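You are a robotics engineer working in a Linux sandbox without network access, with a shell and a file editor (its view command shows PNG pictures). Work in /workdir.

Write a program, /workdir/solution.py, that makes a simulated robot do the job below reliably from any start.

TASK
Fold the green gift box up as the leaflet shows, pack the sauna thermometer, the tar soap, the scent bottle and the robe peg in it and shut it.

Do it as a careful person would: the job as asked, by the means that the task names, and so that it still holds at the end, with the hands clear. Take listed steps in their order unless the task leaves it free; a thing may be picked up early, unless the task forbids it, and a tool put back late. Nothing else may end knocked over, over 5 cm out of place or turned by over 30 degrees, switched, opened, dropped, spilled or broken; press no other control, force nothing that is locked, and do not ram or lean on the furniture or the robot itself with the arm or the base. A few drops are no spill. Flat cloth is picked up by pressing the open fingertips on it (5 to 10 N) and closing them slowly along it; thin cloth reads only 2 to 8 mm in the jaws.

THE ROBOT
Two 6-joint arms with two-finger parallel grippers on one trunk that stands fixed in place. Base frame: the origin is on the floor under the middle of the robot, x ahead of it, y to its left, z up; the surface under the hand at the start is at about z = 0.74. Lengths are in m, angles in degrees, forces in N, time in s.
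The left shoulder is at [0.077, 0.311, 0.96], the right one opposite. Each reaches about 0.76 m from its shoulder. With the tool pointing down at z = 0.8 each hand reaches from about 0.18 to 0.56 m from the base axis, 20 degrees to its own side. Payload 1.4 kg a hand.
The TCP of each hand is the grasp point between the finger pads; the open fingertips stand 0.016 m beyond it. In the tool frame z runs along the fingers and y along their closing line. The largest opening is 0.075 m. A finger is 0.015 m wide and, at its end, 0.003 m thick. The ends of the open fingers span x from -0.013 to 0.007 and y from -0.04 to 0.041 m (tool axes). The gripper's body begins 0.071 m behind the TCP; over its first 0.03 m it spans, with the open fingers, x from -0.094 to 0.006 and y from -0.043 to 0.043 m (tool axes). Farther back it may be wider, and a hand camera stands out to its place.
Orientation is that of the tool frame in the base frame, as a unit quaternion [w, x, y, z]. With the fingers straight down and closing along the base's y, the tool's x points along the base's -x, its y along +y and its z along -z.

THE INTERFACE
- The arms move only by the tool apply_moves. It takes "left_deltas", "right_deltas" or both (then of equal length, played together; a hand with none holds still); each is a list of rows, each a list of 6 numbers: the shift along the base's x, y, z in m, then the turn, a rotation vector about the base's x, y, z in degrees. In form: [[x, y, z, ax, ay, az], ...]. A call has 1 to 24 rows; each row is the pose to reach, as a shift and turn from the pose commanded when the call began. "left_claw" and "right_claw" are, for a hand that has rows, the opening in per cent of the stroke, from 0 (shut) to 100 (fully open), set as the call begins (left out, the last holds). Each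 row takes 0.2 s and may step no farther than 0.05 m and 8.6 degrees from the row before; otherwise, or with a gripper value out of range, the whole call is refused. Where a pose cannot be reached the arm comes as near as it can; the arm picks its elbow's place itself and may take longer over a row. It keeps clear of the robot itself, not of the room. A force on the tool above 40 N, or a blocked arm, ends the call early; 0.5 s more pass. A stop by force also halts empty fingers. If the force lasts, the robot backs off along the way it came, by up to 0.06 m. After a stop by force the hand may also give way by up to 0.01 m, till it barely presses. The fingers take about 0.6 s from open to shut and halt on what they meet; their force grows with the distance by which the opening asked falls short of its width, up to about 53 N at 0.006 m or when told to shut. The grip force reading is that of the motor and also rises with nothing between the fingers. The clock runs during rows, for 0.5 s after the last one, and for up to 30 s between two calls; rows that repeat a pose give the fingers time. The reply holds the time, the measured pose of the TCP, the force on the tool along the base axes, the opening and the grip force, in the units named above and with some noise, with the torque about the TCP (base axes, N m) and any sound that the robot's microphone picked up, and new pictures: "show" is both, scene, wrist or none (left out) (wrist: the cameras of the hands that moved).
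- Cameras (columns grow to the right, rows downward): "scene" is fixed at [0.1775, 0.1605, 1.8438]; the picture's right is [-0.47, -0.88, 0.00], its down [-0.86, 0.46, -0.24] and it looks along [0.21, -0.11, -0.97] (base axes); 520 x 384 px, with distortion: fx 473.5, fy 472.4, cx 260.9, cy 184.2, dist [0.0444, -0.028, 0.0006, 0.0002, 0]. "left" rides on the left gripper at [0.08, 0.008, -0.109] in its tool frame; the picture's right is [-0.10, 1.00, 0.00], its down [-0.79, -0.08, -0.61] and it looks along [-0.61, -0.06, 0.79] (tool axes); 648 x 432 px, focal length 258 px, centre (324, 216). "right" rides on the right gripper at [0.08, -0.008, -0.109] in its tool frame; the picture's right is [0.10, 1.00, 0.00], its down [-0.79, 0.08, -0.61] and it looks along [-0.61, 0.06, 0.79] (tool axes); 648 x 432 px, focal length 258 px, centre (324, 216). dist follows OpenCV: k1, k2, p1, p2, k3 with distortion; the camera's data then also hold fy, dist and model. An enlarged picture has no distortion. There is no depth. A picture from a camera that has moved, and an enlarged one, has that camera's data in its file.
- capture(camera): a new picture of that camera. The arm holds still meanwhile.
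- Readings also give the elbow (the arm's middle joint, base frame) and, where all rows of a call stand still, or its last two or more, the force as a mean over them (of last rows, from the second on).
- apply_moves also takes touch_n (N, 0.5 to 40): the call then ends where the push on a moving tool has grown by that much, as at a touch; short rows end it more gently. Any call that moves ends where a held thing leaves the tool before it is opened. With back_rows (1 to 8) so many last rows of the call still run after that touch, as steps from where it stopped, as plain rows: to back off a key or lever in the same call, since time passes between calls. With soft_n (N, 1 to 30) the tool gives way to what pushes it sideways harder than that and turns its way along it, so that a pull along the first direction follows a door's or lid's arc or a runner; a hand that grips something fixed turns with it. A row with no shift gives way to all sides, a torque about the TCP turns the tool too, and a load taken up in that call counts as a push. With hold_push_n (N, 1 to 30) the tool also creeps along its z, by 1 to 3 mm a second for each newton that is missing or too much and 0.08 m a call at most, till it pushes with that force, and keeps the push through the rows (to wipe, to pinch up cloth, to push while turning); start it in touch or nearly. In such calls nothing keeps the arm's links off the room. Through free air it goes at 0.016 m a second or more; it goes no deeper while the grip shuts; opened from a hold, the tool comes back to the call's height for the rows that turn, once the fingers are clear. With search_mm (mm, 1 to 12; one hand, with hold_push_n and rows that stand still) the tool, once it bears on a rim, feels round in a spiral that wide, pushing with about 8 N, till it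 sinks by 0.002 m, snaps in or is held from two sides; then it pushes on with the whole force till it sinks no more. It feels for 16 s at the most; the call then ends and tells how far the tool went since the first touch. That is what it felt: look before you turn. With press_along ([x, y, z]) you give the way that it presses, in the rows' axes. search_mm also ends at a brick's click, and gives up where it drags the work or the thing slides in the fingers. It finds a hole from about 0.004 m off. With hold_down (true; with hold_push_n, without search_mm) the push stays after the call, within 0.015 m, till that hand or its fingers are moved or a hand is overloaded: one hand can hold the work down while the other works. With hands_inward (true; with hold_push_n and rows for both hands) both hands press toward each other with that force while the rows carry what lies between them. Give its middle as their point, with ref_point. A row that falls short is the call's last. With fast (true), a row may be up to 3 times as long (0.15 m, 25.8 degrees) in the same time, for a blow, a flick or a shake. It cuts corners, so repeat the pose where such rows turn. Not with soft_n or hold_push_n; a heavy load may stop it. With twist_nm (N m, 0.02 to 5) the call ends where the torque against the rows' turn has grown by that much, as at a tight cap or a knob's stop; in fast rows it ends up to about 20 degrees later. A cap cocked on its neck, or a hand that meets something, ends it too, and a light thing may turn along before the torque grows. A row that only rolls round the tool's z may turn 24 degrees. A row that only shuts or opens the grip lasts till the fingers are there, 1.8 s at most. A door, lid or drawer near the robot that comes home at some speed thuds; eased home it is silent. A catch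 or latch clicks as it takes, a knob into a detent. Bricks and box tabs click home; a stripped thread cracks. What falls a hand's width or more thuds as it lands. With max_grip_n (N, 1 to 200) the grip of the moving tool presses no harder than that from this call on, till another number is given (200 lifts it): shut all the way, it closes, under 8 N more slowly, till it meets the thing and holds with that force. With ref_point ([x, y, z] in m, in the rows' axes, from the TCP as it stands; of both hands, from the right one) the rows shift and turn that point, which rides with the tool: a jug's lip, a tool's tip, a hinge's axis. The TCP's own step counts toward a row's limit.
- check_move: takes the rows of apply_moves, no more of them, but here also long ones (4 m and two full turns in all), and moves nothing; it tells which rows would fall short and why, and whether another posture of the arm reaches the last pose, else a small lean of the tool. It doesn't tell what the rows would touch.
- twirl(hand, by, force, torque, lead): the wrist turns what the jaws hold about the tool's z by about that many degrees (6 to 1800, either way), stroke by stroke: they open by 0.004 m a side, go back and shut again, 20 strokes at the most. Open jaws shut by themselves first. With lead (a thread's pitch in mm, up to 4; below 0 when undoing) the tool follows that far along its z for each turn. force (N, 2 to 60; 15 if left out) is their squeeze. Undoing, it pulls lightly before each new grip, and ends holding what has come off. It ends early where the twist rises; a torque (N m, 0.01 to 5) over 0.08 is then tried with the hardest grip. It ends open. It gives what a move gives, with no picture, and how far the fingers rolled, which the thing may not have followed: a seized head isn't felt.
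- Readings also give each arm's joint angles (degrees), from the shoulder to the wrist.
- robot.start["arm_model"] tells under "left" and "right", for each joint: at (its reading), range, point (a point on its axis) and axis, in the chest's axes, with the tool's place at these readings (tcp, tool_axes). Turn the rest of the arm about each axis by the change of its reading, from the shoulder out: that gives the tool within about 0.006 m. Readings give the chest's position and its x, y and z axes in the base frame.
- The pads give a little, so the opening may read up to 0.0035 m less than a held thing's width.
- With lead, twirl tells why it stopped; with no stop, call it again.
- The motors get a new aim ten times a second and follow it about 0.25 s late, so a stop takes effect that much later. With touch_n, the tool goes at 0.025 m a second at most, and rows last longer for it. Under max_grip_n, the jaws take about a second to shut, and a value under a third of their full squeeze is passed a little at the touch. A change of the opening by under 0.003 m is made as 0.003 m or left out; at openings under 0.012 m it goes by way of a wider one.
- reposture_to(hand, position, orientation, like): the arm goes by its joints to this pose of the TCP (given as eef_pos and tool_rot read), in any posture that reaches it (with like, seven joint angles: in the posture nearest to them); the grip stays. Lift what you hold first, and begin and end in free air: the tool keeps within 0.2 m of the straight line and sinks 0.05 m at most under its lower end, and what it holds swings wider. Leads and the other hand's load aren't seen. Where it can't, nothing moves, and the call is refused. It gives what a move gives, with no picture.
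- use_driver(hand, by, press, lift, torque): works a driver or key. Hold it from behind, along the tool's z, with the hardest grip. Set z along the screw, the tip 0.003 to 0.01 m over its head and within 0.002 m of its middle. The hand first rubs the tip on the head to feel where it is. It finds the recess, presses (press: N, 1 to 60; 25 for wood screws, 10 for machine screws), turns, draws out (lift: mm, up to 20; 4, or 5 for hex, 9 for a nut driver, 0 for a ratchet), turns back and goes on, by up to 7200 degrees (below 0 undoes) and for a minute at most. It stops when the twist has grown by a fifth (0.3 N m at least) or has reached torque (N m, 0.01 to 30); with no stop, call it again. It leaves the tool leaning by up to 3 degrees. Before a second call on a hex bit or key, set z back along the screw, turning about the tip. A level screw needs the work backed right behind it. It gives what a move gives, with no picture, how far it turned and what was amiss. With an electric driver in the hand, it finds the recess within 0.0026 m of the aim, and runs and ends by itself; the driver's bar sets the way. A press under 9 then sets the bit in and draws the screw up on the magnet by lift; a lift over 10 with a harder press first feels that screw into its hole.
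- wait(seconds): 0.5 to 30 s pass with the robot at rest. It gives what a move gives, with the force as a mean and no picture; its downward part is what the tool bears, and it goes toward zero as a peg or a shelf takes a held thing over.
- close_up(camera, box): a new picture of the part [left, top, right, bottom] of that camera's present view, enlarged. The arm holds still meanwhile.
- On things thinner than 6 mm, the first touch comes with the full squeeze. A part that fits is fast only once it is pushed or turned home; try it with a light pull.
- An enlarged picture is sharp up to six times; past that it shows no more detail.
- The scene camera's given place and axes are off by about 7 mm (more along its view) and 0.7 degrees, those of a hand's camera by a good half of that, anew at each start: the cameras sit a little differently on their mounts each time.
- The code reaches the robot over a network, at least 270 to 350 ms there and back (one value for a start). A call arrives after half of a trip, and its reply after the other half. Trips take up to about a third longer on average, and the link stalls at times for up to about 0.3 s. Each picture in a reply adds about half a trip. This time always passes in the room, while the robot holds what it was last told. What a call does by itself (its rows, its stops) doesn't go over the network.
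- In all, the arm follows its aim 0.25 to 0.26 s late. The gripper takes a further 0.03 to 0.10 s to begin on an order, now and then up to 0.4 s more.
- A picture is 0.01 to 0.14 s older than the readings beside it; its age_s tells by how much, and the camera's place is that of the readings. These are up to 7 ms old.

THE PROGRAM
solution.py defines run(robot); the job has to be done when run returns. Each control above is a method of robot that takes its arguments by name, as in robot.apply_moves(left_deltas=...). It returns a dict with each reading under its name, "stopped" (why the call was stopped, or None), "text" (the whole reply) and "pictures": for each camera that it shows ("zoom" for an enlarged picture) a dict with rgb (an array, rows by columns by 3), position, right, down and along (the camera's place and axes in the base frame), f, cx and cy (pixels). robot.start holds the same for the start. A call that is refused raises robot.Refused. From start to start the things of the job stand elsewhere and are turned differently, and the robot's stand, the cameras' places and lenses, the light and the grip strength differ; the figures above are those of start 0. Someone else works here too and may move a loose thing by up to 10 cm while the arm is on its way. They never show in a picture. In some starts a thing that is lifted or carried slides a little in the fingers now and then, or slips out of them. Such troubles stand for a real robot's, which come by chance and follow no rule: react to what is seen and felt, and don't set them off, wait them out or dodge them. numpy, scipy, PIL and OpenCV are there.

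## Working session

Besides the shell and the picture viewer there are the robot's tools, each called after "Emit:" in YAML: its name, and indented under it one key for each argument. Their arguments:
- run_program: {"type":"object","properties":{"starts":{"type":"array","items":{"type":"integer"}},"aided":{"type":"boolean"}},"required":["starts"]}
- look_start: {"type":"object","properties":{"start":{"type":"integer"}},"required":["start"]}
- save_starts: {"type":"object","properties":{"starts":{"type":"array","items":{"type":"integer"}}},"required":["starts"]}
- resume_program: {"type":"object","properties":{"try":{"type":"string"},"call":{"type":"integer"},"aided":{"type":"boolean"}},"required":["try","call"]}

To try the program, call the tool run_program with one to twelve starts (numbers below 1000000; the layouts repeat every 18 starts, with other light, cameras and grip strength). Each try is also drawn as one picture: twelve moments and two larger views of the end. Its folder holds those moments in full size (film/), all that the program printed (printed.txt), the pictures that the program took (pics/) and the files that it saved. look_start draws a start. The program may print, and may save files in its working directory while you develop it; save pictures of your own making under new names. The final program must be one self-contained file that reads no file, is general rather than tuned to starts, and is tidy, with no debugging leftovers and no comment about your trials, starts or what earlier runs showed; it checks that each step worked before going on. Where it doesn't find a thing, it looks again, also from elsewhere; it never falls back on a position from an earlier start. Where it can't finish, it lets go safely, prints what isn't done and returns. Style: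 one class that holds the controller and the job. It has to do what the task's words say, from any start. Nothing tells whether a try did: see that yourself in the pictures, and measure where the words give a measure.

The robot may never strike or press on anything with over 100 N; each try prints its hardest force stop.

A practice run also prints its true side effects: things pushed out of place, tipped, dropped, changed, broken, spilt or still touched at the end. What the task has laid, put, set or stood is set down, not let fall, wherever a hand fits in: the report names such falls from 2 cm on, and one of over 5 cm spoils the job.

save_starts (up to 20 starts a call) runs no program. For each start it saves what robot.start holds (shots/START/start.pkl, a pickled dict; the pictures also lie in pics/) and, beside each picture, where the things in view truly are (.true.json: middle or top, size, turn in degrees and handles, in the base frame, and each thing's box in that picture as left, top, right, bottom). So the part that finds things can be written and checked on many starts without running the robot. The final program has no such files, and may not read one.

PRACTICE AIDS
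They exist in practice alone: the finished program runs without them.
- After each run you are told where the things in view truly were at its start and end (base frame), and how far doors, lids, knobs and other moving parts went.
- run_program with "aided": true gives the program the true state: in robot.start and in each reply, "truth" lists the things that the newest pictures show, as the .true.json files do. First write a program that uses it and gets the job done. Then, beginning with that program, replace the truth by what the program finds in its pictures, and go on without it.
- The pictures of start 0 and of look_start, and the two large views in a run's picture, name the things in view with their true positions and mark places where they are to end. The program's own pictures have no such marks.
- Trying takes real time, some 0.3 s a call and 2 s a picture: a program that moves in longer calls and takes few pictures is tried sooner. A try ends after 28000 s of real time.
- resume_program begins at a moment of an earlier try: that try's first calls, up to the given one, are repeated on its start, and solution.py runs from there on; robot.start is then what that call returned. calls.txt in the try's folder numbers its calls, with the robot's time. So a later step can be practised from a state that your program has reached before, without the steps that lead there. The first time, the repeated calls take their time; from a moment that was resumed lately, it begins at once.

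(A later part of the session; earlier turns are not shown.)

Emit:
run_program:
  starts: [344,345,346,347,348,349,350,351,352,353]

```text
start 344: the program ran to its end; ended at 1513 s after 624 calls; force stops 0; side effects: none; picture: runs/134_start344/film.png
truly, at the start (base frame, m): green gift box middle [0.35, 0.085, 0.741], turned 165.0 degrees; sauna thermometer middle [0.409, 0.457, 0.752], turned -136.0 degrees; green gift box inside top [0.349, 0.083, 0.743], turned 165.0 degrees; tar soap middle [0.53, 0.381, 0.752], turned 133.0 degrees; scent bottle middle [0.516, -0.092, 0.752], turned -89.0 degrees; robe peg middle [0.389, -0.323, 0.755], turned -73.0 degrees; green gift box lid flap middle [0.273, -0.207, 0.741], turned to 0.0 degrees (shut 90.0, open 0.0); green gift box left lid wing middle [0.408, -0.147, 0.741], turned to 0.0 degrees (shut 90.0, open 0.0); green gift box lid middle [0.297, -0.115, 0.741], turned to 0.0 degrees (shut 90.0, open 0.0); green gift box right front ear middle [0.255, 0.221, 0.741], turned to -0.0 degrees (shut 90.0, open 0.0); green gift box inner wall middle [0.39, 0.24, 0.741], turned to -0.0 degrees (shut 90.0, open 0.0); green gift box wall top middle [0.383, 0.214, 0.741], turned to -0.0 degrees (shut 90.0, open 0.0)
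truly, at the end (base frame, m): green gift box middle [0.358, 0.012, 0.741], turned -178.0 degrees; green gift box inside top [0.358, 0.01, 0.743], turned -178.0 degrees; green gift box wall top middle [0.356, 0.09, 0.79], turned to 88.8 degrees (shut 90.0, open 0.0); green gift box front wall middle [0.356, 0.094, 0.766], turned to 89.5 degrees (shut 90.0, open 0.0); green gift box back wall middle [0.36, -0.071, 0.766], turned to 87.5 degrees (shut 90.0, open 0.0); green gift box inner wall middle [0.356, 0.087, 0.766], turned to 91.7 degrees (shut 90.0, open 0.0); green gift box lid flap middle [0.356, 0.083, 0.765], turned to 83.9 degrees (shut 90.0, open 0.0); green gift box left back ear middle [0.435, -0.064, 0.766], turned to 89.4 degrees (shut 90.0, open 0.0); green gift box lid middle [0.358, 0.005, 0.787], turned to 94.2 degrees (shut 90.0, open 0.0)
truly, parts that move: green gift box lid flap turns from 90 (shut) to 0 (open) degrees: 0 at the start, 0 to 123.1 on the way, 83.9 at the end; green gift box left lid wing turns from 90 (shut) to 0 (open) degrees: 0 at the start, 0 to 170 on the way, 98.4 at the end; green gift box lid turns from 90 (shut) to 0 (open) degrees: 0 at the start, -0.3 to 94.9 on the way, 94.2 at the end; green gift box right front ear turns from 90 (shut) to 0 (open) degrees: -0 at the start, -76.5 to 162.8 on the way, 89.6 at the end; green gift box inner wall turns from 90 (shut) to 0 (open) degrees: -0 at the start, -0.5 to 112 on the way, 91.7 at the end; green gift box wall top turns from 90 (shut) to 0 (open) degrees: -0 at the start, -0.3 to 97.1 on the way, 88.8 at the end; green gift box front wall turns from 90 (shut) to 0 (open) degrees: -0 at the start, -0.9 to 90.6 on the way, 89.5 at the end; green gift box right side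 turns from 90 (shut) to 0 (open) degrees: 0 at the start, 0 to 160.3 on the way, 90.4 at the end

start 345: the program ran to its end; ended at 1527 s after 652 calls; force stops 0; side effects: none; picture: runs/134_start345/film.png
truly, at the start (base frame, m): green gift box middle [0.283, 0.064, 0.741], turned 171.0 degrees; sauna thermometer middle [0.444, 0.355, 0.752], turned -81.0 degrees; green gift box inside top [0.283, 0.063, 0.743], turned 171.0 degrees; tar soap middle [0.264, 0.345, 0.752], turned 167.0 degrees; scent bottle middle [0.508, -0.36, 0.752], turned 28.0 degrees; robe peg middle [0.347, -0.393, 0.755], turned -178.0 degrees; green gift box front wall middle [0.299, 0.169, 0.741], turned to -0.0 degrees (shut 90.0, open 0.0); green gift box wall top middle [0.303, 0.196, 0.741], turned to -0.0 degrees (shut 90.0, open 0.0); green gift box inner wall middle [0.307, 0.223, 0.741], turned to -0.0 degrees (shut 90.0, open 0.0); green gift box left front ear middle [0.423, 0.152, 0.741], turned to -0.0 degrees (shut 90.0, open 0.0); green gift box left side middle [0.407, 0.046, 0.741], turned to 0.0 degrees (shut 90.0, open 0.0); green gift box back wall middle [0.267, -0.04, 0.741], turned to -0.0 degrees (shut 90.0, open 0.0); green gift box left back ear middle [0.391, -0.058, 0.741], turned to 0.0 degrees (shut 90.0, open 0.0); green gift box lid middle [0.252, -0.14, 0.741], turned to 0.0 degrees (shut 90.0, open 0.0); leaflet middle [0.604, -0.034, 0.873], turned -82.0 degrees; green gift box lid flap middle [0.238, -0.234, 0.741], turned to 0.0 degrees (shut 90.0, open 0.0)
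truly, at the end (base frame, m): green gift box middle [0.354, 0.002, 0.741], turned -179.0 degrees; green gift box inside top [0.354, 0.001, 0.743], turned -179.0 degrees; green gift box wall top middle [0.353, 0.081, 0.789], turned to 93.4 degrees (shut 90.0, open 0.0); green gift box front wall middle [0.353, 0.084, 0.766], turned to 89.4 degrees (shut 90.0, open 0.0); green gift box inner wall middle [0.353, 0.077, 0.766], turned to 85.7 degrees (shut 90.0, open 0.0); green gift box back wall middle [0.355, -0.08, 0.766], turned to 87.6 degrees (shut 90.0, open 0.0); green gift box lid flap middle [0.353, 0.072, 0.764], turned to 84.9 degrees (shut 90.0, open 0.0); green gift box left back ear middle [0.429, -0.075, 0.765], turned to 89.5 degrees (shut 90.0, open 0.0); green gift box lid middle [0.354, -0.005, 0.786], turned to 94.8 degrees (shut 90.0, open 0.0)
truly, parts that move: green gift box front wall turns from 90 (shut) to 0 (open) degrees: -0 at the start, -1.1 to 90.6 on the way, 89.4 at the end; green gift box wall top turns from 90 (shut) to 0 (open) degrees: -0 at the start, -0.3 to 97.5 on the way, 93.4 at the end; green gift box inner wall turns from 90 (shut) to 0 (open) degrees: -0 at the start, -0.6 to 112.1 on the way, 85.7 at the end; green gift box left front ear turns from 90 (shut) to 0 (open) degrees: -0 at the start, -75.8 to 162.8 on the way, 89.6 at the end; green gift box left side turns from 90 (shut) to 0 (open) degrees: 0 at the start, 0 to 160.1 on the way, 91.2 at the end; green gift box back wall turns from 90 (shut) to 0 (open) degrees: -0 at the start, -1.4 to 90.5 on the way, 87.6 at the end; green gift box left back ear turns from 90 (shut) to 0 (open) degrees: 0 at the start, -75.8 to 158.8 on the way, 89.5 at the end; green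 gift box lid turns from 90 (shut) to 0 (open) degrees: 0 at the start, -0.5 to 94.9 on the way, 94.8 at the end

start 346: the program ran to its end; ended at 1387 s after 577 calls; force stops 0; side effects: none; picture: runs/134_start346/film.png
truly, at the start (base frame, m): green gift box middle [0.392, -0.123, 0.741], turned 171.0 degrees; sauna thermometer middle [0.467, 0.199, 0.752], turned -40.0 degrees; green gift box inside top [0.392, -0.125, 0.743], turned 171.0 degrees; tar soap middle [0.35, 0.219, 0.752], turned 15.0 degrees; scent bottle middle [0.566, -0.317, 0.752], turned 102.0 degrees; robe peg middle [0.469, -0.534, 0.755], turned 0.0 degrees; green gift box right front ear middle [0.284, 0.002, 0.741], turned to -0.0 degrees (shut 90.0, open 0.0); green gift box right side middle [0.268, -0.104, 0.741], turned to 0.0 degrees (shut 90.0, open 0.0); green gift box wall top middle [0.412, 0.008, 0.741], turned to -0.0 degrees (shut 90.0, open 0.0); green gift box front wall middle [0.408, -0.019, 0.741], turned to -0.0 degrees (shut 90.0, open 0.0); green gift box inner wall middle [0.416, 0.035, 0.741], turned to -0.0 degrees (shut 90.0, open 0.0); green gift box lid middle [0.361, -0.327, 0.741], turned to 0.0 degrees (shut 90.0, open 0.0); green gift box back wall middle [0.376, -0.228, 0.741], turned to -0.0 degrees (shut 90.0, open 0.0); green gift box right lid wing middle [0.246, -0.313, 0.741], turned to 0.0 degrees (shut 90.0, open 0.0); green gift box lid flap middle [0.347, -0.422, 0.741], turned to 0.0 degrees (shut 90.0, open 0.0); green gift box right back ear middle [0.252, -0.208, 0.741], turned to 0.0 degrees (shut 90.0, open 0.0)
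truly, at the end (base frame, m): green gift box middle [0.355, 0.02, 0.741], turned -176.0 degrees; green gift box wall top middle [0.35, 0.098, 0.79], turned to 88.4 degrees (shut 90.0, open 0.0); green gift box front wall middle [0.35, 0.102, 0.766], turned to 89.5 degrees (shut 90.0, open 0.0); green gift box inner wall middle [0.35, 0.095, 0.766], turned to 92.1 degrees (shut 90.0, open 0.0); green gift box back wall middle [0.361, -0.062, 0.766], turned to 87.5 degrees (shut 90.0, open 0.0); green gift box lid flap middle [0.35, 0.091, 0.764], turned to 83.4 degrees (shut 90.0, open 0.0); green gift box left back ear middle [0.435, -0.053, 0.765], turned to 89.5 degrees (shut 90.0, open 0.0); green gift box lid middle [0.356, 0.013, 0.787], turned to 94.7 degrees (shut 90.0, open 0.0)
truly, parts that move: green gift box right front ear turns from 90 (shut) to 0 (open) degrees: -0 at the start, -76.5 to 162.5 on the way, 89.6 at the end; green gift box right side turns from 90 (shut) to 0 (open) degrees: 0 at the start, 0 to 160.3 on the way, 90.7 at the end; green gift box wall top turns from 90 (shut) to 0 (open) degrees: -0 at the start, -0.3 to 97.1 on the way, 88.4 at the end; green gift box front wall turns from 90 (shut) to 0 (open) degrees: -0 at the start, -1 to 90.6 on the way, 89.5 at the end; green gift box inner wall turns from 90 (shut) to 0 (open) degrees: -0 at the start, -0.7 to 113 on the way, 92.1 at the end; green gift box lid turns from 90 (shut) to 0 (open) degrees: 0 at the start, -0.3 to 94.9 on the way, 94.7 at the end; green gift box back wall turns from 90 (shut) to 0 (open) degrees: -0 at the start, -1.5 to 90.5 on the way, 87.5 at the end; green gift box right lid wing turns from 90 (shut) to 0 (open) degrees: 0 at the start, 0 to 162.8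 on the way, 93.9 at the end

start 347: the program ran to its end; ended at 1305 s after 537 calls; force stops 0; side effects: none; picture: runs/134_start347/film.png
truly, at the start (base frame, m): green gift box middle [0.439, 0.141, 0.741], turned 165.0 degrees; sauna thermometer middle [0.452, 0.487, 0.752], turned 131.0 degrees; green gift box inside top [0.438, 0.139, 0.743], turned 165.0 degrees; tar soap middle [0.349, 0.497, 0.752], turned -70.0 degrees; scent bottle middle [0.321, -0.305, 0.752], turned -9.0 degrees; robe peg middle [0.513, -0.332, 0.755], turned -39.0 degrees; green gift box right front ear middle [0.346, 0.278, 0.741], turned to -0.0 degrees (shut 90.0, open 0.0); green gift box wall top middle [0.474, 0.269, 0.741], turned to -0.0 degrees (shut 90.0, open 0.0); green gift box front wall middle [0.467, 0.243, 0.741], turned to -0.0 degrees (shut 90.0, open 0.0); green gift box inner wall middle [0.481, 0.295, 0.741], turned to -0.0 degrees (shut 90.0, open 0.0); green gift box right side middle [0.318, 0.174, 0.741], turned to 0.0 degrees (shut 90.0, open 0.0); green gift box right back ear middle [0.29, 0.073, 0.741], turned to 0.0 degrees (shut 90.0, open 0.0); green gift box left front ear middle [0.588, 0.211, 0.741], turned to -0.0 degrees (shut 90.0, open 0.0); green gift box lid flap middle [0.358, -0.151, 0.741], turned to 0.0 degrees (shut 90.0, open 0.0); green gift box back wall middle [0.411, 0.039, 0.741], turned to -0.0 degrees (shut 90.0, open 0.0); green gift box left side middle [0.56, 0.107, 0.741], turned to 0.0 degrees (shut 90.0, open 0.0)
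truly, at the end (base frame, m): green gift box middle [0.361, 0.003, 0.741], turned -180.0 degrees; green gift box inside top [0.361, 0.001, 0.743], turned -180.0 degrees; green gift box wall top middle [0.36, 0.082, 0.79], turned to 89.0 degrees (shut 90.0, open 0.0); green gift box front wall middle [0.36, 0.085, 0.766], turned to 89.5 degrees (shut 90.0, open 0.0); green gift box back wall middle [0.361, -0.079, 0.766], turned to 87.5 degrees (shut 90.0, open 0.0); green gift box inner wall middle [0.36, 0.078, 0.766], turned to 91.5 degrees (shut 90.0, open 0.0); green gift box lid flap middle [0.36, 0.074, 0.764], turned to 83.6 degrees (shut 90.0, open 0.0)
truly, parts that move: green gift box right front ear turns from 90 (shut) to 0 (open) degrees: -0 at the start, -76.3 to 162 on the way, 89.6 at the end; green gift box wall top turns from 90 (shut) to 0 (open) degrees: -0 at the start, -0.3 to 98.1 on the way, 89 at the end; green gift box front wall turns from 90 (shut) to 0 (open) degrees: -0 at the start, -1.2 to 90.6 on the way, 89.5 at the end; green gift box inner wall turns from 90 (shut) to 0 (open) degrees: -0 at the start, -0.2 to 110.4 on the way, 91.5 at the end; green gift box right side turns from 90 (shut) to 0 (open) degrees: 0 at the start, 0 to 160.2 on the way, 91.4 at the end; green gift box right back ear turns from 90 (shut) to 0 (open) degrees: 0 at the start, -76.3 to 161.4 on the way, 89.5 at the end; green gift box left front ear turns from 90 (shut) to 0 (open) degrees: -0 at the start, -71.9 to 162.1 on the way, 89.6 at the end; green gift box lid flap turns from 90 (shut) to 0 (open) degrees: 0 at the start, 0 to 121 on the way, 83.6 at the end

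start 348: the program ran to its end; ended at 1411 s after 605 calls; force stops 0; side effects: none; picture: runs/134_start348/film.png
truly, at the start (base frame, m): green gift box middle [0.339, 0.028, 0.741], turned -161.0 degrees; sauna thermometer middle [0.472, 0.338, 0.752], turned 115.0 degrees; green gift box inside top [0.339, 0.026, 0.743], turned -161.0 degrees; tar soap middle [0.53, 0.205, 0.752], turned -64.0 degrees; scent bottle middle [0.543, -0.381, 0.752], turned 51.0 degrees; robe peg middle [0.35, -0.356, 0.755], turned -102.0 degrees; green gift box right back ear middle [0.255, -0.113, 0.741], turned to 0.0 degrees (shut 90.0, open 0.0); green gift box back wall middle [0.373, -0.072, 0.741], turned to -0.0 degrees (shut 90.0, open 0.0); green gift box right lid wing middle [0.298, -0.208, 0.741], turned to 0.0 degrees (shut 90.0, open 0.0); green gift box lid middle [0.406, -0.167, 0.741], turned to 0.0 degrees (shut 90.0, open 0.0); green gift box right side middle [0.22, -0.013, 0.741], turned to 0.0 degrees (shut 90.0, open 0.0); green gift box lid flap middle [0.438, -0.258, 0.741], turned to 0.0 degrees (shut 90.0, open 0.0); green gift box left back ear middle [0.492, -0.031, 0.741], turned to 0.0 degrees (shut 90.0, open 0.0); green gift box left lid wing middle [0.516, -0.132, 0.741], turned to 0.0 degrees (shut 90.0, open 0.0); green gift box left side middle [0.457, 0.069, 0.741], turned to 0.0 degrees (shut 90.0, open 0.0); green gift box right front ear middle [0.185, 0.088, 0.741], turned to -0.0 degrees (shut 90.0, open 0.0)
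truly, at the end (base frame, m): green gift box middle [0.35, 0.002, 0.741], turned -180.0 degrees; green gift box inside top [0.35, 0.0, 0.743], turned -180.0 degrees; green gift box wall top middle [0.35, 0.081, 0.79], turned to 90.2 degrees (shut 90.0, open 0.0); green gift box front wall middle [0.35, 0.084, 0.766], turned to 89.4 degrees (shut 90.0, open 0.0); green gift box back wall middle [0.351, -0.081, 0.766], turned to 87.5 degrees (shut 90.0, open 0.0); green gift box inner wall middle [0.35, 0.077, 0.766], turned to 89.0 degrees (shut 90.0, open 0.0); green gift box lid flap middle [0.35, 0.072, 0.764], turned to 85.1 degrees (shut 90.0, open 0.0); green gift box lid middle [0.35, -0.005, 0.787], turned to 94.5 degrees (shut 90.0, open 0.0)
truly, parts that move: green gift box right back ear turns from 90 (shut) to 0 (open) degrees: 0 at the start, -77.1 to 161 on the way, 89.5 at the end; green gift box back wall turns from 90 (shut) to 0 (open) degrees: -0 at the start, -1.5 to 90.5 on the way, 87.5 at the end; green gift box right lid wing turns from 90 (shut) to 0 (open) degrees: 0 at the start, 0 to 167.3 on the way, 96.2 at the end; green gift box lid turns from 90 (shut) to 0 (open) degrees: 0 at the start, -0.5 to 94.9 on the way, 94.5 at the end; green gift box right side turns from 90 (shut) to 0 (open) degrees: 0 at the start, 0 to 160.5 on the way, 91.2 at the end; green gift box lid flap turns from 90 (shut) to 0 (open) degrees: 0 at the start, 0 to 127.9 on the way, 85.1 at the end; green gift box left back ear turns from 90 (shut) to 0 (open) degrees: 0 at the start, -58 to 158.7 on the way, 89.4 at the end; green gift box left lid wing turns from 90 (shut) to 0 (open) degrees: 0 at the start, 0 to 172 on the way, 98.6 at the end

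start 349: the program ran to its end; ended at 1289 s after 566 calls; force stops 0; side effects: none; picture: runs/134_start349/film.png
truly, at the start (base frame, m): green gift box middle [0.347, 0.041, 0.741], turned -173.0 degrees; sauna thermometer middle [0.426, 0.403, 0.752], turned -173.0 degrees; green gift box inside top [0.347, 0.039, 0.743], turned -173.0 degrees; tar soap middle [0.326, 0.31, 0.752], turned -125.0 degrees; scent bottle middle [0.332, -0.353, 0.752], turned 179.0 degrees; robe peg middle [0.576, -0.272, 0.755], turned 136.0 degrees; green gift box back wall middle [0.359, -0.064, 0.741], turned to -0.0 degrees (shut 90.0, open 0.0); green gift box lid middle [0.37, -0.164, 0.741], turned to 0.0 degrees (shut 90.0, open 0.0); green gift box right lid wing middle [0.256, -0.18, 0.741], turned to 0.0 degrees (shut 90.0, open 0.0); green gift box right back ear middle [0.234, -0.078, 0.741], turned to 0.0 degrees (shut 90.0, open 0.0); green gift box lid flap middle [0.381, -0.259, 0.741], turned to 0.0 degrees (shut 90.0, open 0.0); green gift box left lid wing middle [0.485, -0.154, 0.741], turned to 0.0 degrees (shut 90.0, open 0.0); green gift box right side middle [0.222, 0.027, 0.741], turned to 0.0 degrees (shut 90.0, open 0.0); green gift box left back ear middle [0.483, -0.049, 0.741], turned to 0.0 degrees (shut 90.0, open 0.0); green gift box inner wall middle [0.328, 0.2, 0.741], turned to -0.0 degrees (shut 90.0, open 0.0); green gift box wall top middle [0.331, 0.173, 0.741], turned to -0.0 degrees (shut 90.0, open 0.0)
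truly, at the end (base frame, m): green gift box middle [0.366, 0.002, 0.741], turned 180.0 degrees; green gift box inside top [0.366, 0.0, 0.743], turned 180.0 degrees; green gift box wall top middle [0.366, 0.08, 0.79], turned to 88.3 degrees (shut 90.0, open 0.0); green gift box back wall middle [0.365, -0.081, 0.766], turned to 87.5 degrees (shut 90.0, open 0.0); green gift box front wall middle [0.366, 0.084, 0.766], turned to 89.5 degrees (shut 90.0, open 0.0); green gift box inner wall middle [0.366, 0.077, 0.766], turned to 92.2 degrees (shut 90.0, open 0.0); green gift box lid flap middle [0.366, 0.073, 0.765], turned to 83.7 degrees (shut 90.0, open 0.0); green gift box left back ear middle [0.44, -0.077, 0.766], turned to 89.4 degrees (shut 90.0, open 0.0); green gift box lid middle [0.366, -0.005, 0.787], turned to 94.4 degrees (shut 90.0, open 0.0)
truly, parts that move: green gift box back wall turns from 90 (shut) to 0 (open) degrees: -0 at the start, -1.3 to 90.5 on the way, 87.5 at the end; green gift box lid turns from 90 (shut) to 0 (open) degrees: 0 at the start, -0.3 to 94.9 on the way, 94.4 at the end; green gift box right lid wing turns from 90 (shut) to 0 (open) degrees: 0 at the start, 0 to 164.1 on the way, 93.7 at the end; green gift box right back ear turns from 90 (shut) to 0 (open) degrees: 0 at the start, -75.3 to 161.1 on the way, 89.5 at the end; green gift box lid flap turns from 90 (shut) to 0 (open) degrees: 0 at the start, 0 to 120.2 on the way, 83.7 at the end; green gift box left lid wing turns from 90 (shut) to 0 (open) degrees: 0 at the start, 0 to 163.1 on the way, 93.8 at the end; green gift box right side turns from 90 (shut) to 0 (open) degrees: 0 at the start, 0 to 159.9 on the way, 91.4 at the end; green gift box left back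 ear turns from 90 (shut) to 0 (open) degrees: 0 at the start, -71.7 to 155.2 on the way, 89.4 at the end

start 350: the program ran to its end; ended at 1341 s after 561 calls; force stops 0; side effects: none; picture: runs/134_start350/film.png
truly, at the start (base frame, m): green gift box middle [0.41, 0.033, 0.741], turned -175.0 degrees; sauna thermometer middle [0.527, 0.305, 0.752], turned -162.0 degrees; green gift box inside top [0.41, 0.031, 0.743], turned -175.0 degrees; tar soap middle [0.351, 0.326, 0.752], turned 142.0 degrees; scent bottle middle [0.442, -0.377, 0.752], turned 161.0 degrees; robe peg middle [0.246, -0.259, 0.755], turned -102.0 degrees; green gift box right front ear middle [0.275, 0.129, 0.741], turned to -0.0 degrees (shut 90.0, open 0.0); green gift box right back ear middle [0.294, -0.083, 0.741], turned to 0.0 degrees (shut 90.0, open 0.0); green gift box front wall middle [0.4, 0.139, 0.741], turned to -0.0 degrees (shut 90.0, open 0.0); green gift box right side middle [0.285, 0.022, 0.741], turned to 0.0 degrees (shut 90.0, open 0.0); green gift box wall top middle [0.398, 0.166, 0.741], turned to -0.0 degrees (shut 90.0, open 0.0); green gift box inner wall middle [0.395, 0.193, 0.741], turned to -0.0 degrees (shut 90.0, open 0.0); green gift box right lid wing middle [0.314, -0.186, 0.741], turned to 0.0 degrees (shut 90.0, open 0.0); green gift box back wall middle [0.419, -0.072, 0.741], turned to -0.0 degrees (shut 90.0, open 0.0); green gift box lid middle [0.428, -0.172, 0.741], turned to 0.0 degrees (shut 90.0, open 0.0); green gift box lid flap middle [0.437, -0.268, 0.741], turned to 0.0 degrees (shut 90.0, open 0.0)
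truly, at the end (base frame, m): green gift box middle [0.338, 0.008, 0.741], turned -179.0 degrees; green gift box inside top [0.338, 0.007, 0.743], turned -179.0 degrees; green gift box wall top middle [0.337, 0.087, 0.79], turned to 89.0 degrees (shut 90.0, open 0.0); green gift box front wall middle [0.337, 0.09, 0.766], turned to 89.5 degrees (shut 90.0, open 0.0); green gift box back wall middle [0.339, -0.074, 0.766], turned to 87.5 degrees (shut 90.0, open 0.0); green gift box inner wall middle [0.337, 0.084, 0.766], turned to 91.5 degrees (shut 90.0, open 0.0); green gift box lid flap middle [0.337, 0.079, 0.765], turned to 83.9 degrees (shut 90.0, open 0.0); green gift box lid middle [0.338, 0.001, 0.787], turned to 94.2 degrees (shut 90.0, open 0.0)
truly, parts that move: green gift box right front ear turns from 90 (shut) to 0 (open) degrees: -0 at the start, -76.1 to 163.1 on the way, 89.6 at the end; green gift box right back ear turns from 90 (shut) to 0 (open) degrees: 0 at the start, -76.1 to 161.4 on the way, 89.5 at the end; green gift box front wall turns from 90 (shut) to 0 (open) degrees: -0 at the start, -1.1 to 90.6 on the way, 89.5 at the end; green gift box right side turns from 90 (shut) to 0 (open) degrees: 0 at the start, 0 to 160.1 on the way, 91.5 at the end; green gift box wall top turns from 90 (shut) to 0 (open) degrees: -0 at the start, -0.3 to 97.8 on the way, 89 at the end; green gift box inner wall turns from 90 (shut) to 0 (open) degrees: -0 at the start, -0 to 111.6 on the way, 91.5 at the end; green gift box right lid wing turns from 90 (shut) to 0 (open) degrees: 0 at the start, 0 to 164.2 on the way, 94 at the end; green gift box back wall turns from 90 (shut) to 0 (open) degrees: -0 at the start, -1.4 to 90.5 on the way, 87.5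 at the end

start 351: the program ran to its end; ended at 1446 s after 606 calls; force stops 1, the hardest at 40 N; side effects: none; picture: runs/134_start351/film.png
truly, at the start (base frame, m): green gift box middle [0.319, -0.081, 0.741], turned -179.0 degrees; sauna thermometer middle [0.419, 0.393, 0.752], turned -154.0 degrees; green gift box inside top [0.319, -0.083, 0.743], turned -179.0 degrees; tar soap middle [0.307, 0.306, 0.752], turned -5.0 degrees; scent bottle middle [0.532, -0.308, 0.752], turned -69.0 degrees; robe peg middle [0.352, -0.49, 0.755], turned -126.0 degrees; green gift box back wall middle [0.322, -0.187, 0.741], turned to -0.0 degrees (shut 90.0, open 0.0); green gift box wall top middle [0.316, 0.052, 0.741], turned to -0.0 degrees (shut 90.0, open 0.0); green gift box inner wall middle [0.315, 0.079, 0.741], turned to 0.0 degrees (shut 90.0, open 0.0); green gift box lid middle [0.325, -0.287, 0.741], turned to 0.0 degrees (shut 90.0, open 0.0); green gift box front wall middle [0.317, 0.025, 0.741], turned to -0.0 degrees (shut 90.0, open 0.0); green gift box right front ear middle [0.191, 0.023, 0.741], turned to -0.0 degrees (shut 90.0, open 0.0); green gift box right lid wing middle [0.209, -0.293, 0.741], turned to 0.0 degrees (shut 90.0, open 0.0); green gift box right back ear middle [0.197, -0.19, 0.741], turned to 0.0 degrees (shut 90.0, open 0.0); green gift box left lid wing middle [0.44, -0.288, 0.741], turned to 0.0 degrees (shut 90.0, open 0.0); green gift box left back ear middle [0.447, -0.183, 0.741], turned to 0.0 degrees (shut 90.0, open 0.0)
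truly, at the end (base frame, m): green gift box middle [0.34, 0.0, 0.741], turned -180.0 degrees; green gift box inside top [0.34, -0.002, 0.743], turned -180.0 degrees; green gift box wall top middle [0.34, 0.078, 0.789], turned to 94.8 degrees (shut 90.0, open 0.0); green gift box back wall middle [0.341, -0.083, 0.766], turned to 87.6 degrees (shut 90.0, open 0.0); green gift box front wall middle [0.34, 0.082, 0.766], turned to 89.4 degrees (shut 90.0, open 0.0); green gift box inner wall middle [0.34, 0.075, 0.765], turned to 84.3 degrees (shut 90.0, open 0.0); green gift box lid flap middle [0.34, 0.07, 0.764], turned to 85.0 degrees (shut 90.0, open 0.0); green gift box lid middle [0.341, -0.007, 0.786], turned to 94.7 degrees (shut 90.0, open 0.0)
truly, parts that move: green gift box back wall turns from 90 (shut) to 0 (open) degrees: -0 at the start, -1.5 to 90.6 on the way, 87.6 at the end; green gift box wall top turns from 90 (shut) to 0 (open) degrees: -0 at the start, -0.3 to 97.8 on the way, 94.8 at the end; green gift box inner wall turns from 90 (shut) to 0 (open) degrees: 0 at the start, 0 to 109.5 on the way, 84.3 at the end; green gift box lid turns from 90 (shut) to 0 (open) degrees: 0 at the start, -0.4 to 94.9 on the way, 94.7 at the end; green gift box front wall turns from 90 (shut) to 0 (open) degrees: -0 at the start, -1 to 90.7 on the way, 89.4 at the end; green gift box right front ear turns from 90 (shut) to 0 (open) degrees: -0 at the start, -78.3 to 161.7 on the way, 89.6 at the end; green gift box right lid wing turns from 90 (shut) to 0 (open) degrees: 0 at the start, 0 to 170.1 on the way, 97.7 at the end; green gift box right back ear turns from 90 (shut) to 0 (open) degrees: 0 at the start, -78.2 to 164 on the way, 89.5 at the end

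start 352: the program ran to its end; ended at 1271 s after 546 calls; force stops 0; side effects: none; picture: runs/134_start352/film.png
truly, at the start (base frame, m): green gift box middle [0.371, -0.048, 0.741], turned -178.0 degrees; sauna thermometer middle [0.454, 0.31, 0.752], turned 174.0 degrees; green gift box inside top [0.371, -0.05, 0.743], turned -178.0 degrees; tar soap middle [0.556, 0.216, 0.752], turned -146.0 degrees; scent bottle middle [0.398, -0.431, 0.752], turned -150.0 degrees; robe peg middle [0.629, -0.374, 0.755], turned -124.0 degrees; green gift box back wall middle [0.375, -0.154, 0.741], turned to -0.0 degrees (shut 90.0, open 0.0); green gift box lid middle [0.378, -0.254, 0.741], turned to 0.0 degrees (shut 90.0, open 0.0); green gift box right back ear middle [0.249, -0.158, 0.741], turned to 0.0 degrees (shut 90.0, open 0.0); green gift box right lid wing middle [0.263, -0.262, 0.741], turned to 0.0 degrees (shut 90.0, open 0.0); green gift box left back ear middle [0.5, -0.148, 0.741], turned to 0.0 degrees (shut 90.0, open 0.0); green gift box left lid wing middle [0.494, -0.253, 0.741], turned to 0.0 degrees (shut 90.0, open 0.0); green gift box lid flap middle [0.382, -0.35, 0.741], turned to 0.0 degrees (shut 90.0, open 0.0); green gift box right side middle [0.245, -0.053, 0.741], turned to 0.0 degrees (shut 90.0, open 0.0); green gift box left side middle [0.496, -0.043, 0.741], turned to 0.0 degrees (shut 90.0, open 0.0); green gift box front wall middle [0.367, 0.058, 0.741], turned to -0.0 degrees (shut 90.0, open 0.0)
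truly, at the end (base frame, m): green gift box middle [0.357, 0.008, 0.741], turned -179.0 degrees; green gift box wall top middle [0.356, 0.086, 0.789], turned to 94.4 degrees (shut 90.0, open 0.0); green gift box front wall middle [0.356, 0.09, 0.766], turned to 89.4 degrees (shut 90.0, open 0.0); green gift box back wall middle [0.359, -0.075, 0.766], turned to 87.5 degrees (shut 90.0, open 0.0); green gift box inner wall middle [0.356, 0.083, 0.765], turned to 84.7 degrees (shut 90.0, open 0.0); green gift box lid flap middle [0.356, 0.078, 0.764], turned to 84.9 degrees (shut 90.0, open 0.0); green gift box left back ear middle [0.433, -0.069, 0.765], turned to 89.5 degrees (shut 90.0, open 0.0); green gift box lid middle [0.357, 0.001, 0.786], turned to 94.8 degrees (shut 90.0, open 0.0)
truly, parts that move: green gift box back wall turns from 90 (shut) to 0 (open) degrees: -0 at the start, -1.3 to 90.5 on the way, 87.5 at the end; green gift box lid turns from 90 (shut) to 0 (open) degrees: 0 at the start, -0.6 to 94.9 on the way, 94.8 at the end; green gift box right back ear turns from 90 (shut) to 0 (open) degrees: 0 at the start, -77.4 to 161.9 on the way, 89.5 at the end; green gift box right lid wing turns from 90 (shut) to 0 (open) degrees: 0 at the start, 0 to 166.4 on the way, 95.3 at the end; green gift box left back ear turns from 90 (shut) to 0 (open) degrees: 0 at the start, -74.9 to 158.6 on the way, 89.5 at the end; green gift box left lid wing turns from 90 (shut) to 0 (open) degrees: 0 at the start, 0 to 164.1 on the way, 94.7 at the end; green gift box lid flap turns from 90 (shut) to 0 (open) degrees: 0 at the start, 0 to 121.8 on the way, 84.9 at the end; green gift box right side turns from 90 (shut) to 0 (open) degrees: 0 at the start,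 0 to 160.5 on the way, 91.3 at the end

start 353: the program ran to its end; ended at 1288 s after 556 calls; force stops 0; side effects: none; picture: runs/134_start353/film.png
truly, at the start (base frame, m): green gift box middle [0.365, -0.073, 0.741], turned 163.0 degrees; sauna thermometer middle [0.505, 0.329, 0.752], turned 37.0 degrees; green gift box inside top [0.364, -0.075, 0.743], turned 163.0 degrees; tar soap middle [0.295, 0.256, 0.752], turned -58.0 degrees; scent bottle middle [0.448, -0.431, 0.752], turned -119.0 degrees; robe peg middle [0.493, -0.339, 0.755], turned 128.0 degrees; green gift box right front ear middle [0.275, 0.066, 0.741], turned to -0.0 degrees (shut 90.0, open 0.0); green gift box lid middle [0.306, -0.271, 0.741], turned to 0.0 degrees (shut 90.0, open 0.0); green gift box left lid wing middle [0.416, -0.306, 0.741], turned to 0.0 degrees (shut 90.0, open 0.0); green gift box back wall middle [0.334, -0.174, 0.741], turned to -0.0 degrees (shut 90.0, open 0.0); green gift box inner wall middle [0.41, 0.081, 0.741], turned to -0.0 degrees (shut 90.0, open 0.0); green gift box wall top middle [0.403, 0.055, 0.741], turned to -0.0 degrees (shut 90.0, open 0.0); green gift box left back ear middle [0.455, -0.209, 0.741], turned to 0.0 degrees (shut 90.0, open 0.0); green gift box front wall middle [0.395, 0.029, 0.741], turned to -0.0 degrees (shut 90.0, open 0.0); green gift box lid flap middle [0.278, -0.363, 0.741], turned to 0.0 degrees (shut 90.0, open 0.0); green gift box right side middle [0.244, -0.037, 0.741], turned to 0.0 degrees (shut 90.0, open 0.0)
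truly, at the end (base frame, m): green gift box middle [0.345, 0.005, 0.741], turned -178.0 degrees; green gift box inside top [0.345, 0.003, 0.743], turned -178.0 degrees; green gift box wall top middle [0.342, 0.083, 0.789], turned to 93.5 degrees (shut 90.0, open 0.0); green gift box back wall middle [0.347, -0.078, 0.766], turned to 87.5 degrees (shut 90.0, open 0.0); green gift box front wall middle [0.342, 0.087, 0.766], turned to 89.4 degrees (shut 90.0, open 0.0); green gift box inner wall middle [0.342, 0.079, 0.766], turned to 85.7 degrees (shut 90.0, open 0.0); green gift box lid flap middle [0.343, 0.075, 0.764], turned to 85.0 degrees (shut 90.0, open 0.0); green gift box lid middle [0.345, -0.002, 0.787], turned to 94.7 degrees (shut 90.0, open 0.0)
truly, parts that move: green gift box right front ear turns from 90 (shut) to 0 (open) degrees: -0 at the start, -78 to 161.3 on the way, 89.6 at the end; green gift box lid turns from 90 (shut) to 0 (open) degrees: 0 at the start, -0.5 to 94.9 on the way, 94.7 at the end; green gift box left lid wing turns from 90 (shut) to 0 (open) degrees: 0 at the start, 0 to 166.8 on the way, 96 at the end; green gift box back wall turns from 90 (shut) to 0 (open) degrees: -0 at the start, -1.5 to 90.6 on the way, 87.5 at the end; green gift box inner wall turns from 90 (shut) to 0 (open) degrees: -0 at the start, -0 to 108.4 on the way, 85.7 at the end; green gift box wall top turns from 90 (shut) to 0 (open) degrees: -0 at the start, -0.3 to 97.8 on the way, 93.5 at the end; green gift box left back ear turns from 90 (shut) to 0 (open) degrees: 0 at the start, -76.2 to 155.7 on the way, 89.5 at the end; green gift box front wall turns from 90 (shut) to 0 (open) degrees: -0 at the start, -1 to 90.7 on the way, 89.4 at the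 end
```

```bash
cd /workdir; tools/sm 134 | sed 's/ s[0-9]*@[0-9]*//g'; python3 dev/nipstat.py 134 134 v | cut -c1-300; python3 tools/endpics 134
```

```text
== 134_start344 end@624 
[349 875s] TROUBLE stopped in row 3 (left hand): the held thing left the tool | act:1834>roll_front:1793>go_front:1712>send:634
== 134_start345 end@652 
== 134_start346 end@577 
[221 545s] TROUBLE the box is not where it was | fold:1689>fold_ear:1660>approach:1318>check_box:1069
== 134_start347 end@537 
== 134_start348 end@605 
[323 783s] TROUBLE the inner wall is caught | act:1834>roll_front:1792
== 134_start349 end@566 
== 134_start350 end@561 
== 134_start351 end@606 
[393 949s] TROUBLE stopped in row 7 (left hand): the force on the tool passed its limit at 40 N (the readings are from after the stop) | fold:1637>sweep:1596>step:1577>se
[478 1145s] TROUBLE stopped in row 5 (left hand): the held thing left the tool | carry:1402>send:634
== 134_start352 end@546 
== 134_start353 end@556 
far side 10 ok 0 stops F [24. 21. 20. 15.  3.] max [25 23 21 16  6] Counter()
   ['[139 350s] seen 0.374,0.027,185 fs=11 ffe=-1 fbe=0', '[155 374s] seen 0.329,-0.035,190 fs=12 ffe=-1 fbe=-0', '[147 364s] seen 0.374,0.032,185 fs=8 ffe=-0 fbe=-0', '[123 309s] seen 0.370,0.028,185 fs=12 ffe=-0 fbe=0', '[132 321s] seen 0.376,0.029,186 fs=9 ffe=-0 fbe=-0', '[153 348s] seen 0.372,0
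near side 10 ok 0 stops F [23. 23. 23. 15.  3.] max [25 24 24 18  4] Counter()
   ['[173 434s] seen 0.388,0.046,173 ns=11 nfe=-1 nbe=0', '[227 534s] seen 0.367,0.077,178 ns=16 nfe=-1 nbe=-2', '[182 450s] seen 0.397,0.049,173 ns=6 nfe=-0 nbe=-1', '[157 393s] seen 0.376,0.048,173 ns=14 nfe=-1 nbe=-0', '[166 401s] seen 0.383,0.049,173 ns=9 nfe=-1 nbe=-1', '[187 427s] seen 0.377,0
front 12 ok 0 stops F [26. 26. 25. 19.  3.] max [28 28 27 22  4] Counter()
   ['[284 712s] seen 0.397,0.007,176 front=-2 wt=13 iw=-3', '[308 778s] seen 0.398,0.011,176 front=-1 wt=14 iw=2', '[359 853s] seen 0.391,-0.084,184 front=-1 wt=8 iw=-1', '[306 752s] seen 0.386,0.007,180 front=-1 wt=5 iw=5', '[268 669s] seen 0.396,0.008,180 front=-1 wt=6 iw=4', '[277 668s] seen 0.40
far wing 10 ok 0 stops F [24. 21. 20. 14.  3.] max [27 22 21 15  7] Counter()
   ['[420 1029s] seen 0.348,0.231,180 fw=9', '[428 1010s] seen 0.342,0.215,176 fw=14', '[379 918s] seen 0.348,0.230,180 fw=7', '[337 830s] seen 0.348,0.232,180 fw=15', '[394 934s] seen 0.348,0.230,180 fw=5', '[367 842s] seen 0.346,0.230,180 fw=14', '[362 872s] seen 0.345,0.229,180 fw=14', '[353 856s
near wing 12 ok 0 stops F [22. 21. 21. 14.  3.] max [23 23 23 17  5] Counter()
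   ['[456 1110s] seen 0.388,0.228,178 nw=7', '[463 1088s] seen 0.370,0.154,183 nw=10', '[414 998s] seen 0.399,0.214,179 nw=6', '[373 912s] seen 0.387,0.232,175 nw=12', '[429 1010s] seen 0.382,0.230,179 nw=-2', '[442 1035s] seen 0.380,0.230,178 nw=8', '[403 919s] seen 0.386,0.245,175 nw=11', '[398 95
flap 10 ok 0 stops F [23. 23. 23. 17.  2.] max [25 25 25 19  3] Counter()
   ['[481 1167s] seen 0.391,0.227,178 flap=9', '[488 1143s] seen 0.370,0.158,183 flap=15', '[439 1055s] seen 0.406,0.213,178 flap=10', '[398 968s] seen 0.388,0.232,175 flap=14', '[467 1090s] seen 0.382,0.228,178 flap=11', '[428 973s] seen 0.386,0.244,175 flap=14', '[423 1010s] seen 0.391,0.234,179 f
```

View /tmp/m.png

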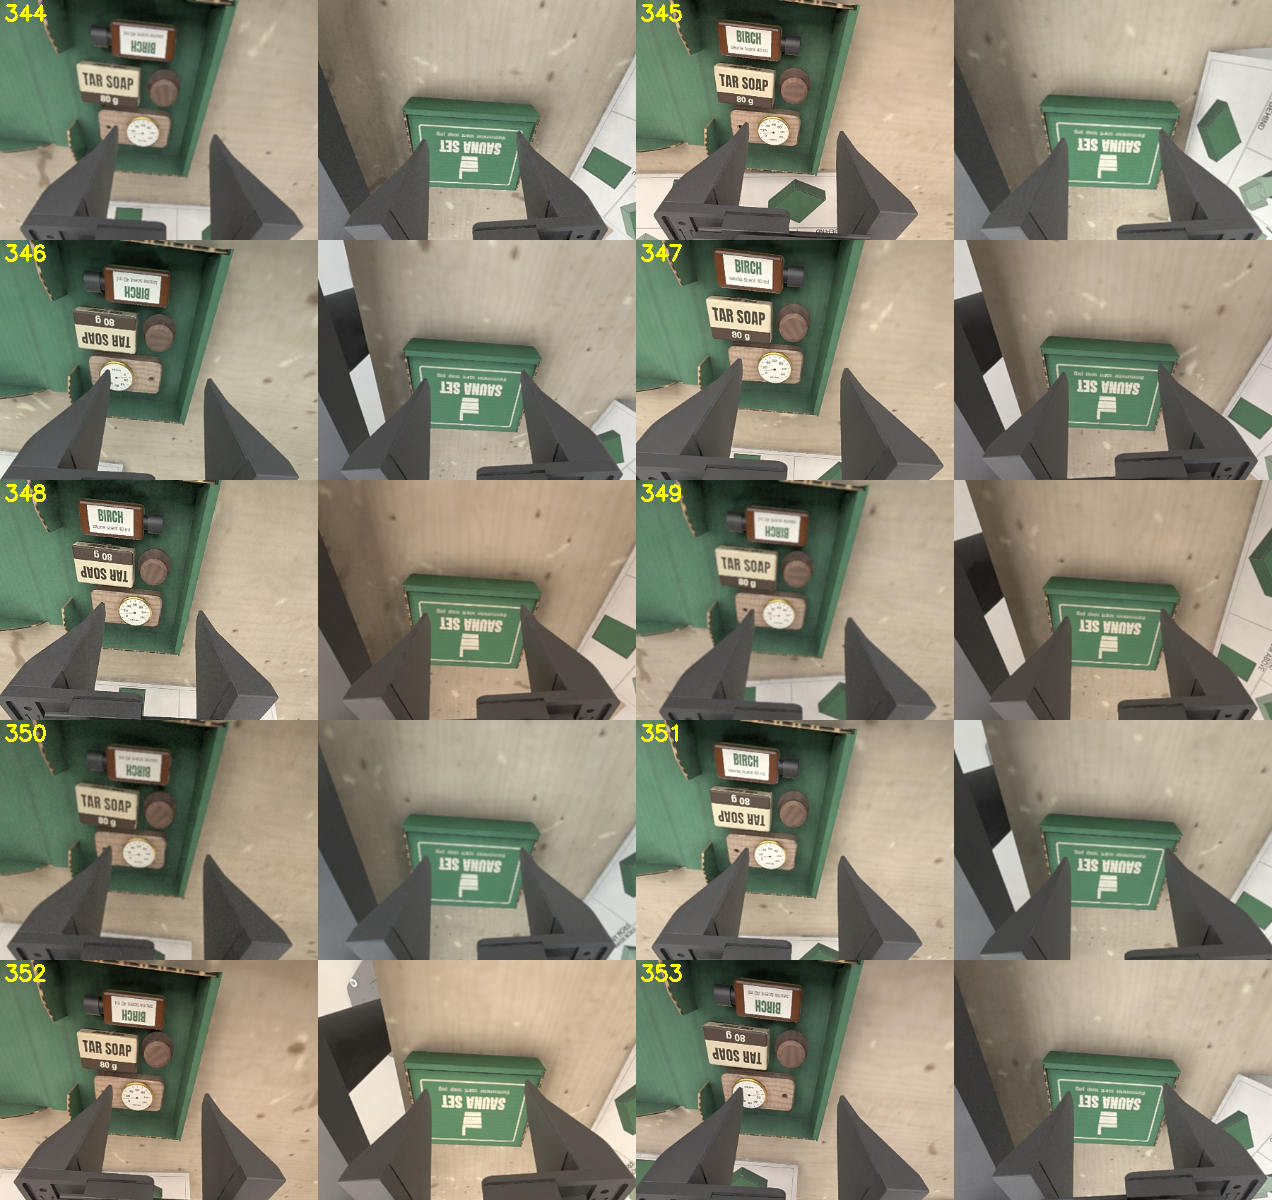

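```bash
cd /workdir; python3 dev/nipstat.py 134 134 v | sed 's/\[[0-9]* [0-9]*s\] seen [-0-9.,]* //g; s/ [nf][fb]e=-\?[0-9]*//g' | cut -c1-300; for r in 348 351; do echo == $r; awk '/MARK s7/,/MARK s9/' runs/134_start$r/log.txt | grep -v "let_\|shif" | sed 's/ [0-9]*s\] ~\?//; s/  */ /g' | cut -c1-120; done
```

```text
far side 10 ok 0 stops F [24. 21. 20. 15.  3.] max [25 23 21 16  6] Counter()
   ['fs=11', 'fs=12', 'fs=8', 'fs=12', 'fs=9', 'fs=13', 'fs=12', 'fs=12', 'fs=12', 'fs=13']
near side 10 ok 0 stops F [23. 23. 23. 15.  3.] max [25 24 24 18  4] Counter()
   ['ns=11', 'ns=16', 'ns=6', 'ns=14', 'ns=9', 'ns=16', 'ns=16', 'ns=16', 'ns=16', 'ns=16']
front 12 ok 0 stops F [26. 26. 25. 19.  3.] max [28 28 27 22  4] Counter()
   ['front=-2 wt=13 iw=-3', 'front=-1 wt=14 iw=2', 'front=-1 wt=8 iw=-1', 'front=-1 wt=5 iw=5', 'front=-1 wt=6 iw=4', 'front=-2 wt=14 iw=-4', 'front=-1 wt=19 iw=-3', 'front=-1 wt=13 iw=-3', 'front=-2 wt=9 iw=4', 'front=-1 wt=9 iw=4', 'front=-1 wt=14 iw=-4', 'front=-1 wt=8 iw=6']
far wing 10 ok 0 stops F [24. 21. 20. 14.  3.] max [27 22 21 15  7] Counter()
   ['fw=9', 'fw=14', 'fw=7', 'fw=15', 'fw=5', 'fw=14', 'fw=14', 'fw=13', 'fw=14', 'fw=12']
near wing 12 ok 0 stops F [22. 21. 21. 14.  3.] max [23 23 23 17  5] Counter()
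   ['nw=7', 'nw=10', 'nw=6', 'nw=12', 'nw=-2', 'nw=8', 'nw=11', 'nw=12', 'nw=15', 'nw=23', 'nw=13', 'nw=14']
flap 10 ok 0 stops F [23. 23. 23. 17.  2.] max [25 25 25 19  3] Counter()
   ['flap=9', 'flap=15', 'flap=10', 'flap=14', 'flap=11', 'flap=14', 'flap=14', 'flap=13', 'flap=11', 'flap=15']
== 348
[374MARK s7
[384seen 0.346,0.230,180 fw=-1
[387 nip:47 l[3 0 -3]w66F24
[388 nip:48 l[1 0 -3]w56F22
[389 nip:49 l[1 0 -3]w56F20
[390 nip:51 l[2 2 -2]w44F15
[391 nip:53 l[0 -2 0]w75F1
[394seen 0.348,0.230,180 fw=5
[397 swee95 r[2 1 1]w0F25
[398 swee96 l[0 1 -1]w75F13 r[1 0 3]w0F25
[399 swee02 l[-1 1 -1]w75F7 r[1 -1 3]w0F26
[400 swee02 l[-8 0 2]w75F8 r[2 -1 3]w0F24
[401 swee06 l[11 0 0]w30F6 r[1 0 3]w0F21
[402 swee06 l[9 0 -4]w30F5 r[0 0 3]w0F15
[404 swee17 l[1 0 0]w30F5 r[1 -1 2]w0F12
[405 swee19 r[1 -1 3]w0F3
[409seen 0.346,0.231,180 fw=100
[409MARK s8
[419seen 0.384,0.229,179 nw=-3
[422 nip:47 r[2 1 1]w66F22
[423 nip:48 r[3 2 1]w61F21
[424 nip:49 r[4 2 1]w58F21
[425 nip:51 r[1 2 -1]w44F16
[426 nip:53 r[0 0 2]w74F2
[429seen 0.382,0.230,179 nw=-2
[432seen 0.382,0.231,179 nw=-3
[435 nip:47 r[2 2 1]w66F20
[436 nip:48 r[4 3 1]w60F19
[437 nip:49 r[4 3 1]w58F19
[438 nip:51 r[5 3 0]w46F13
[439 nip:53 r[0 1 0]w75F2
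[442seen 0.380,0.230,178 nw=8
[445 swee95 r[3 0 0]w0F18
[446 swee96 l[2 -3 1]w75F9 r[6 -1 -1]w0F19
[447 swee02 l[2 -3 1]w75F9 r[6 -1 -1]w0F20
[448 swee02 l[10 -2 -1]w75F10 r[5 0 -1]w0F20
[449 swee06 l[0 -3 0]w31F3 r[4 -1 0]w0F16
[450 swee06 l[0 -2 -1]w30F6 r[2 0 0]w0F12
[451 swee06 l[1 -1 -2]w30F6 r[2 0 0]w0F9
[453 swee17 l[0 1 0]w30F3 r[2 0 0]w0F9
[454 swee19 r[1 0 3]w0F3
[457seen 0.381,0.231,178 nw=98
[457MARK s9
== 351
[333MARK s7
[343seen 0.344,0.230,180 fw=-2
[346 nip:47 l[4 -2 -1]w65F22
[347 nip:48 l[0 -2 -1]w57F22
[348 nip:49 l[0 -2 -1]w57F20
[349 nip:51 l[1 -2 -1]w41F14
[350 nip:53 l[0 0 0]w74F4
[353seen 0.347,0.230,180 fw=13
[356 swee95 r[3 1 3]w0F24
[357 swee96 l[1 -1 0]w75F12 r[2 0 4]w0F27
[358 swee02 l[1 -1 0]w75F9 r[2 0 3]w0F27
[359 swee02 l[-1 -1 0]w75F8 r[2 0 4]w0F25
[360 swee06 l[4 -2 -1]w31F10 r[1 0 5]w0F21
[361 swee06 l[3 -2 0]w30F6 r[1 0 4]w0F18
[362 swee06 l[4 -2 -4]w30F5 r[1 -1 4]w0F17
[364 swee17 l[1 0 0]w30F2 r[1 -1 4]w0F15
[365 swee19 r[-2 1 2]w0F3
[369seen 0.346,0.231,180 fw=100
[369MARK s8
[379seen 0.385,0.244,179 nw=0
[382 nip:47 r[0 3 2]w65F22
[383 nip:48 r[2 4 2]w58F22
[384 nip:49 r[3 4 2]w56F21
[385 nip:51 r[4 3 2]w44F13
[386 nip:53 r[0 0 0]w74F3
[389seen 0.384,0.245,179 nw=15
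[392 swee95 r[0 0 3]w0F21
[393TEXT ['stopped in row 7 (left hand): the force on the tool passed its limit at 40 N (the readings are from after the
[393 swee96 l[0 0 0]w75F1 r[0 0 0]w0F2
[393TROUBLE stopped in row 7 (left hand): the force on the tool passed its limit at 40 N (the readings are from after th
[403seen 0.384,0.240,179 nw=16
[406 nip:47 r[1 1 2]w66F21
[407 nip:48 r[4 1 2]w61F20
[408 nip:49 r[3 2 2]w55F19
[409 nip:51 r[4 0 2]w43F14
[410 nip:53 r[1 0 -1]w74F2
[413seen 0.384,0.242,180 nw=23
[416 swee95 r[2 0 3]w0F24
[417 swee96 l[2 -1 -2]w75F13 r[4 0 1]w0F22
[418 swee02 l[-1 0 1]w75F8 r[5 0 1]w0F20
[419 swee02 l[1 0 -1]w75F8 r[4 0 1]w0F22
[420 swee06 l[9 -3 -2]w30F2 r[1 -1 2]w0F18
[421 swee06 l[3 -4 -2]w30F3 r[0 -1 2]w0F11
[422 swee06 l[2 -5 -3]w30F7 r[0 -2 2]w0F12
[424 swee17 l[0 1 2]w30F3 r[0 -1 2]w0F10
[425 swee19 r[-2 -1 3]w0F3
[428seen 0.392,0.243,178 nw=99
[428MARK s9
```

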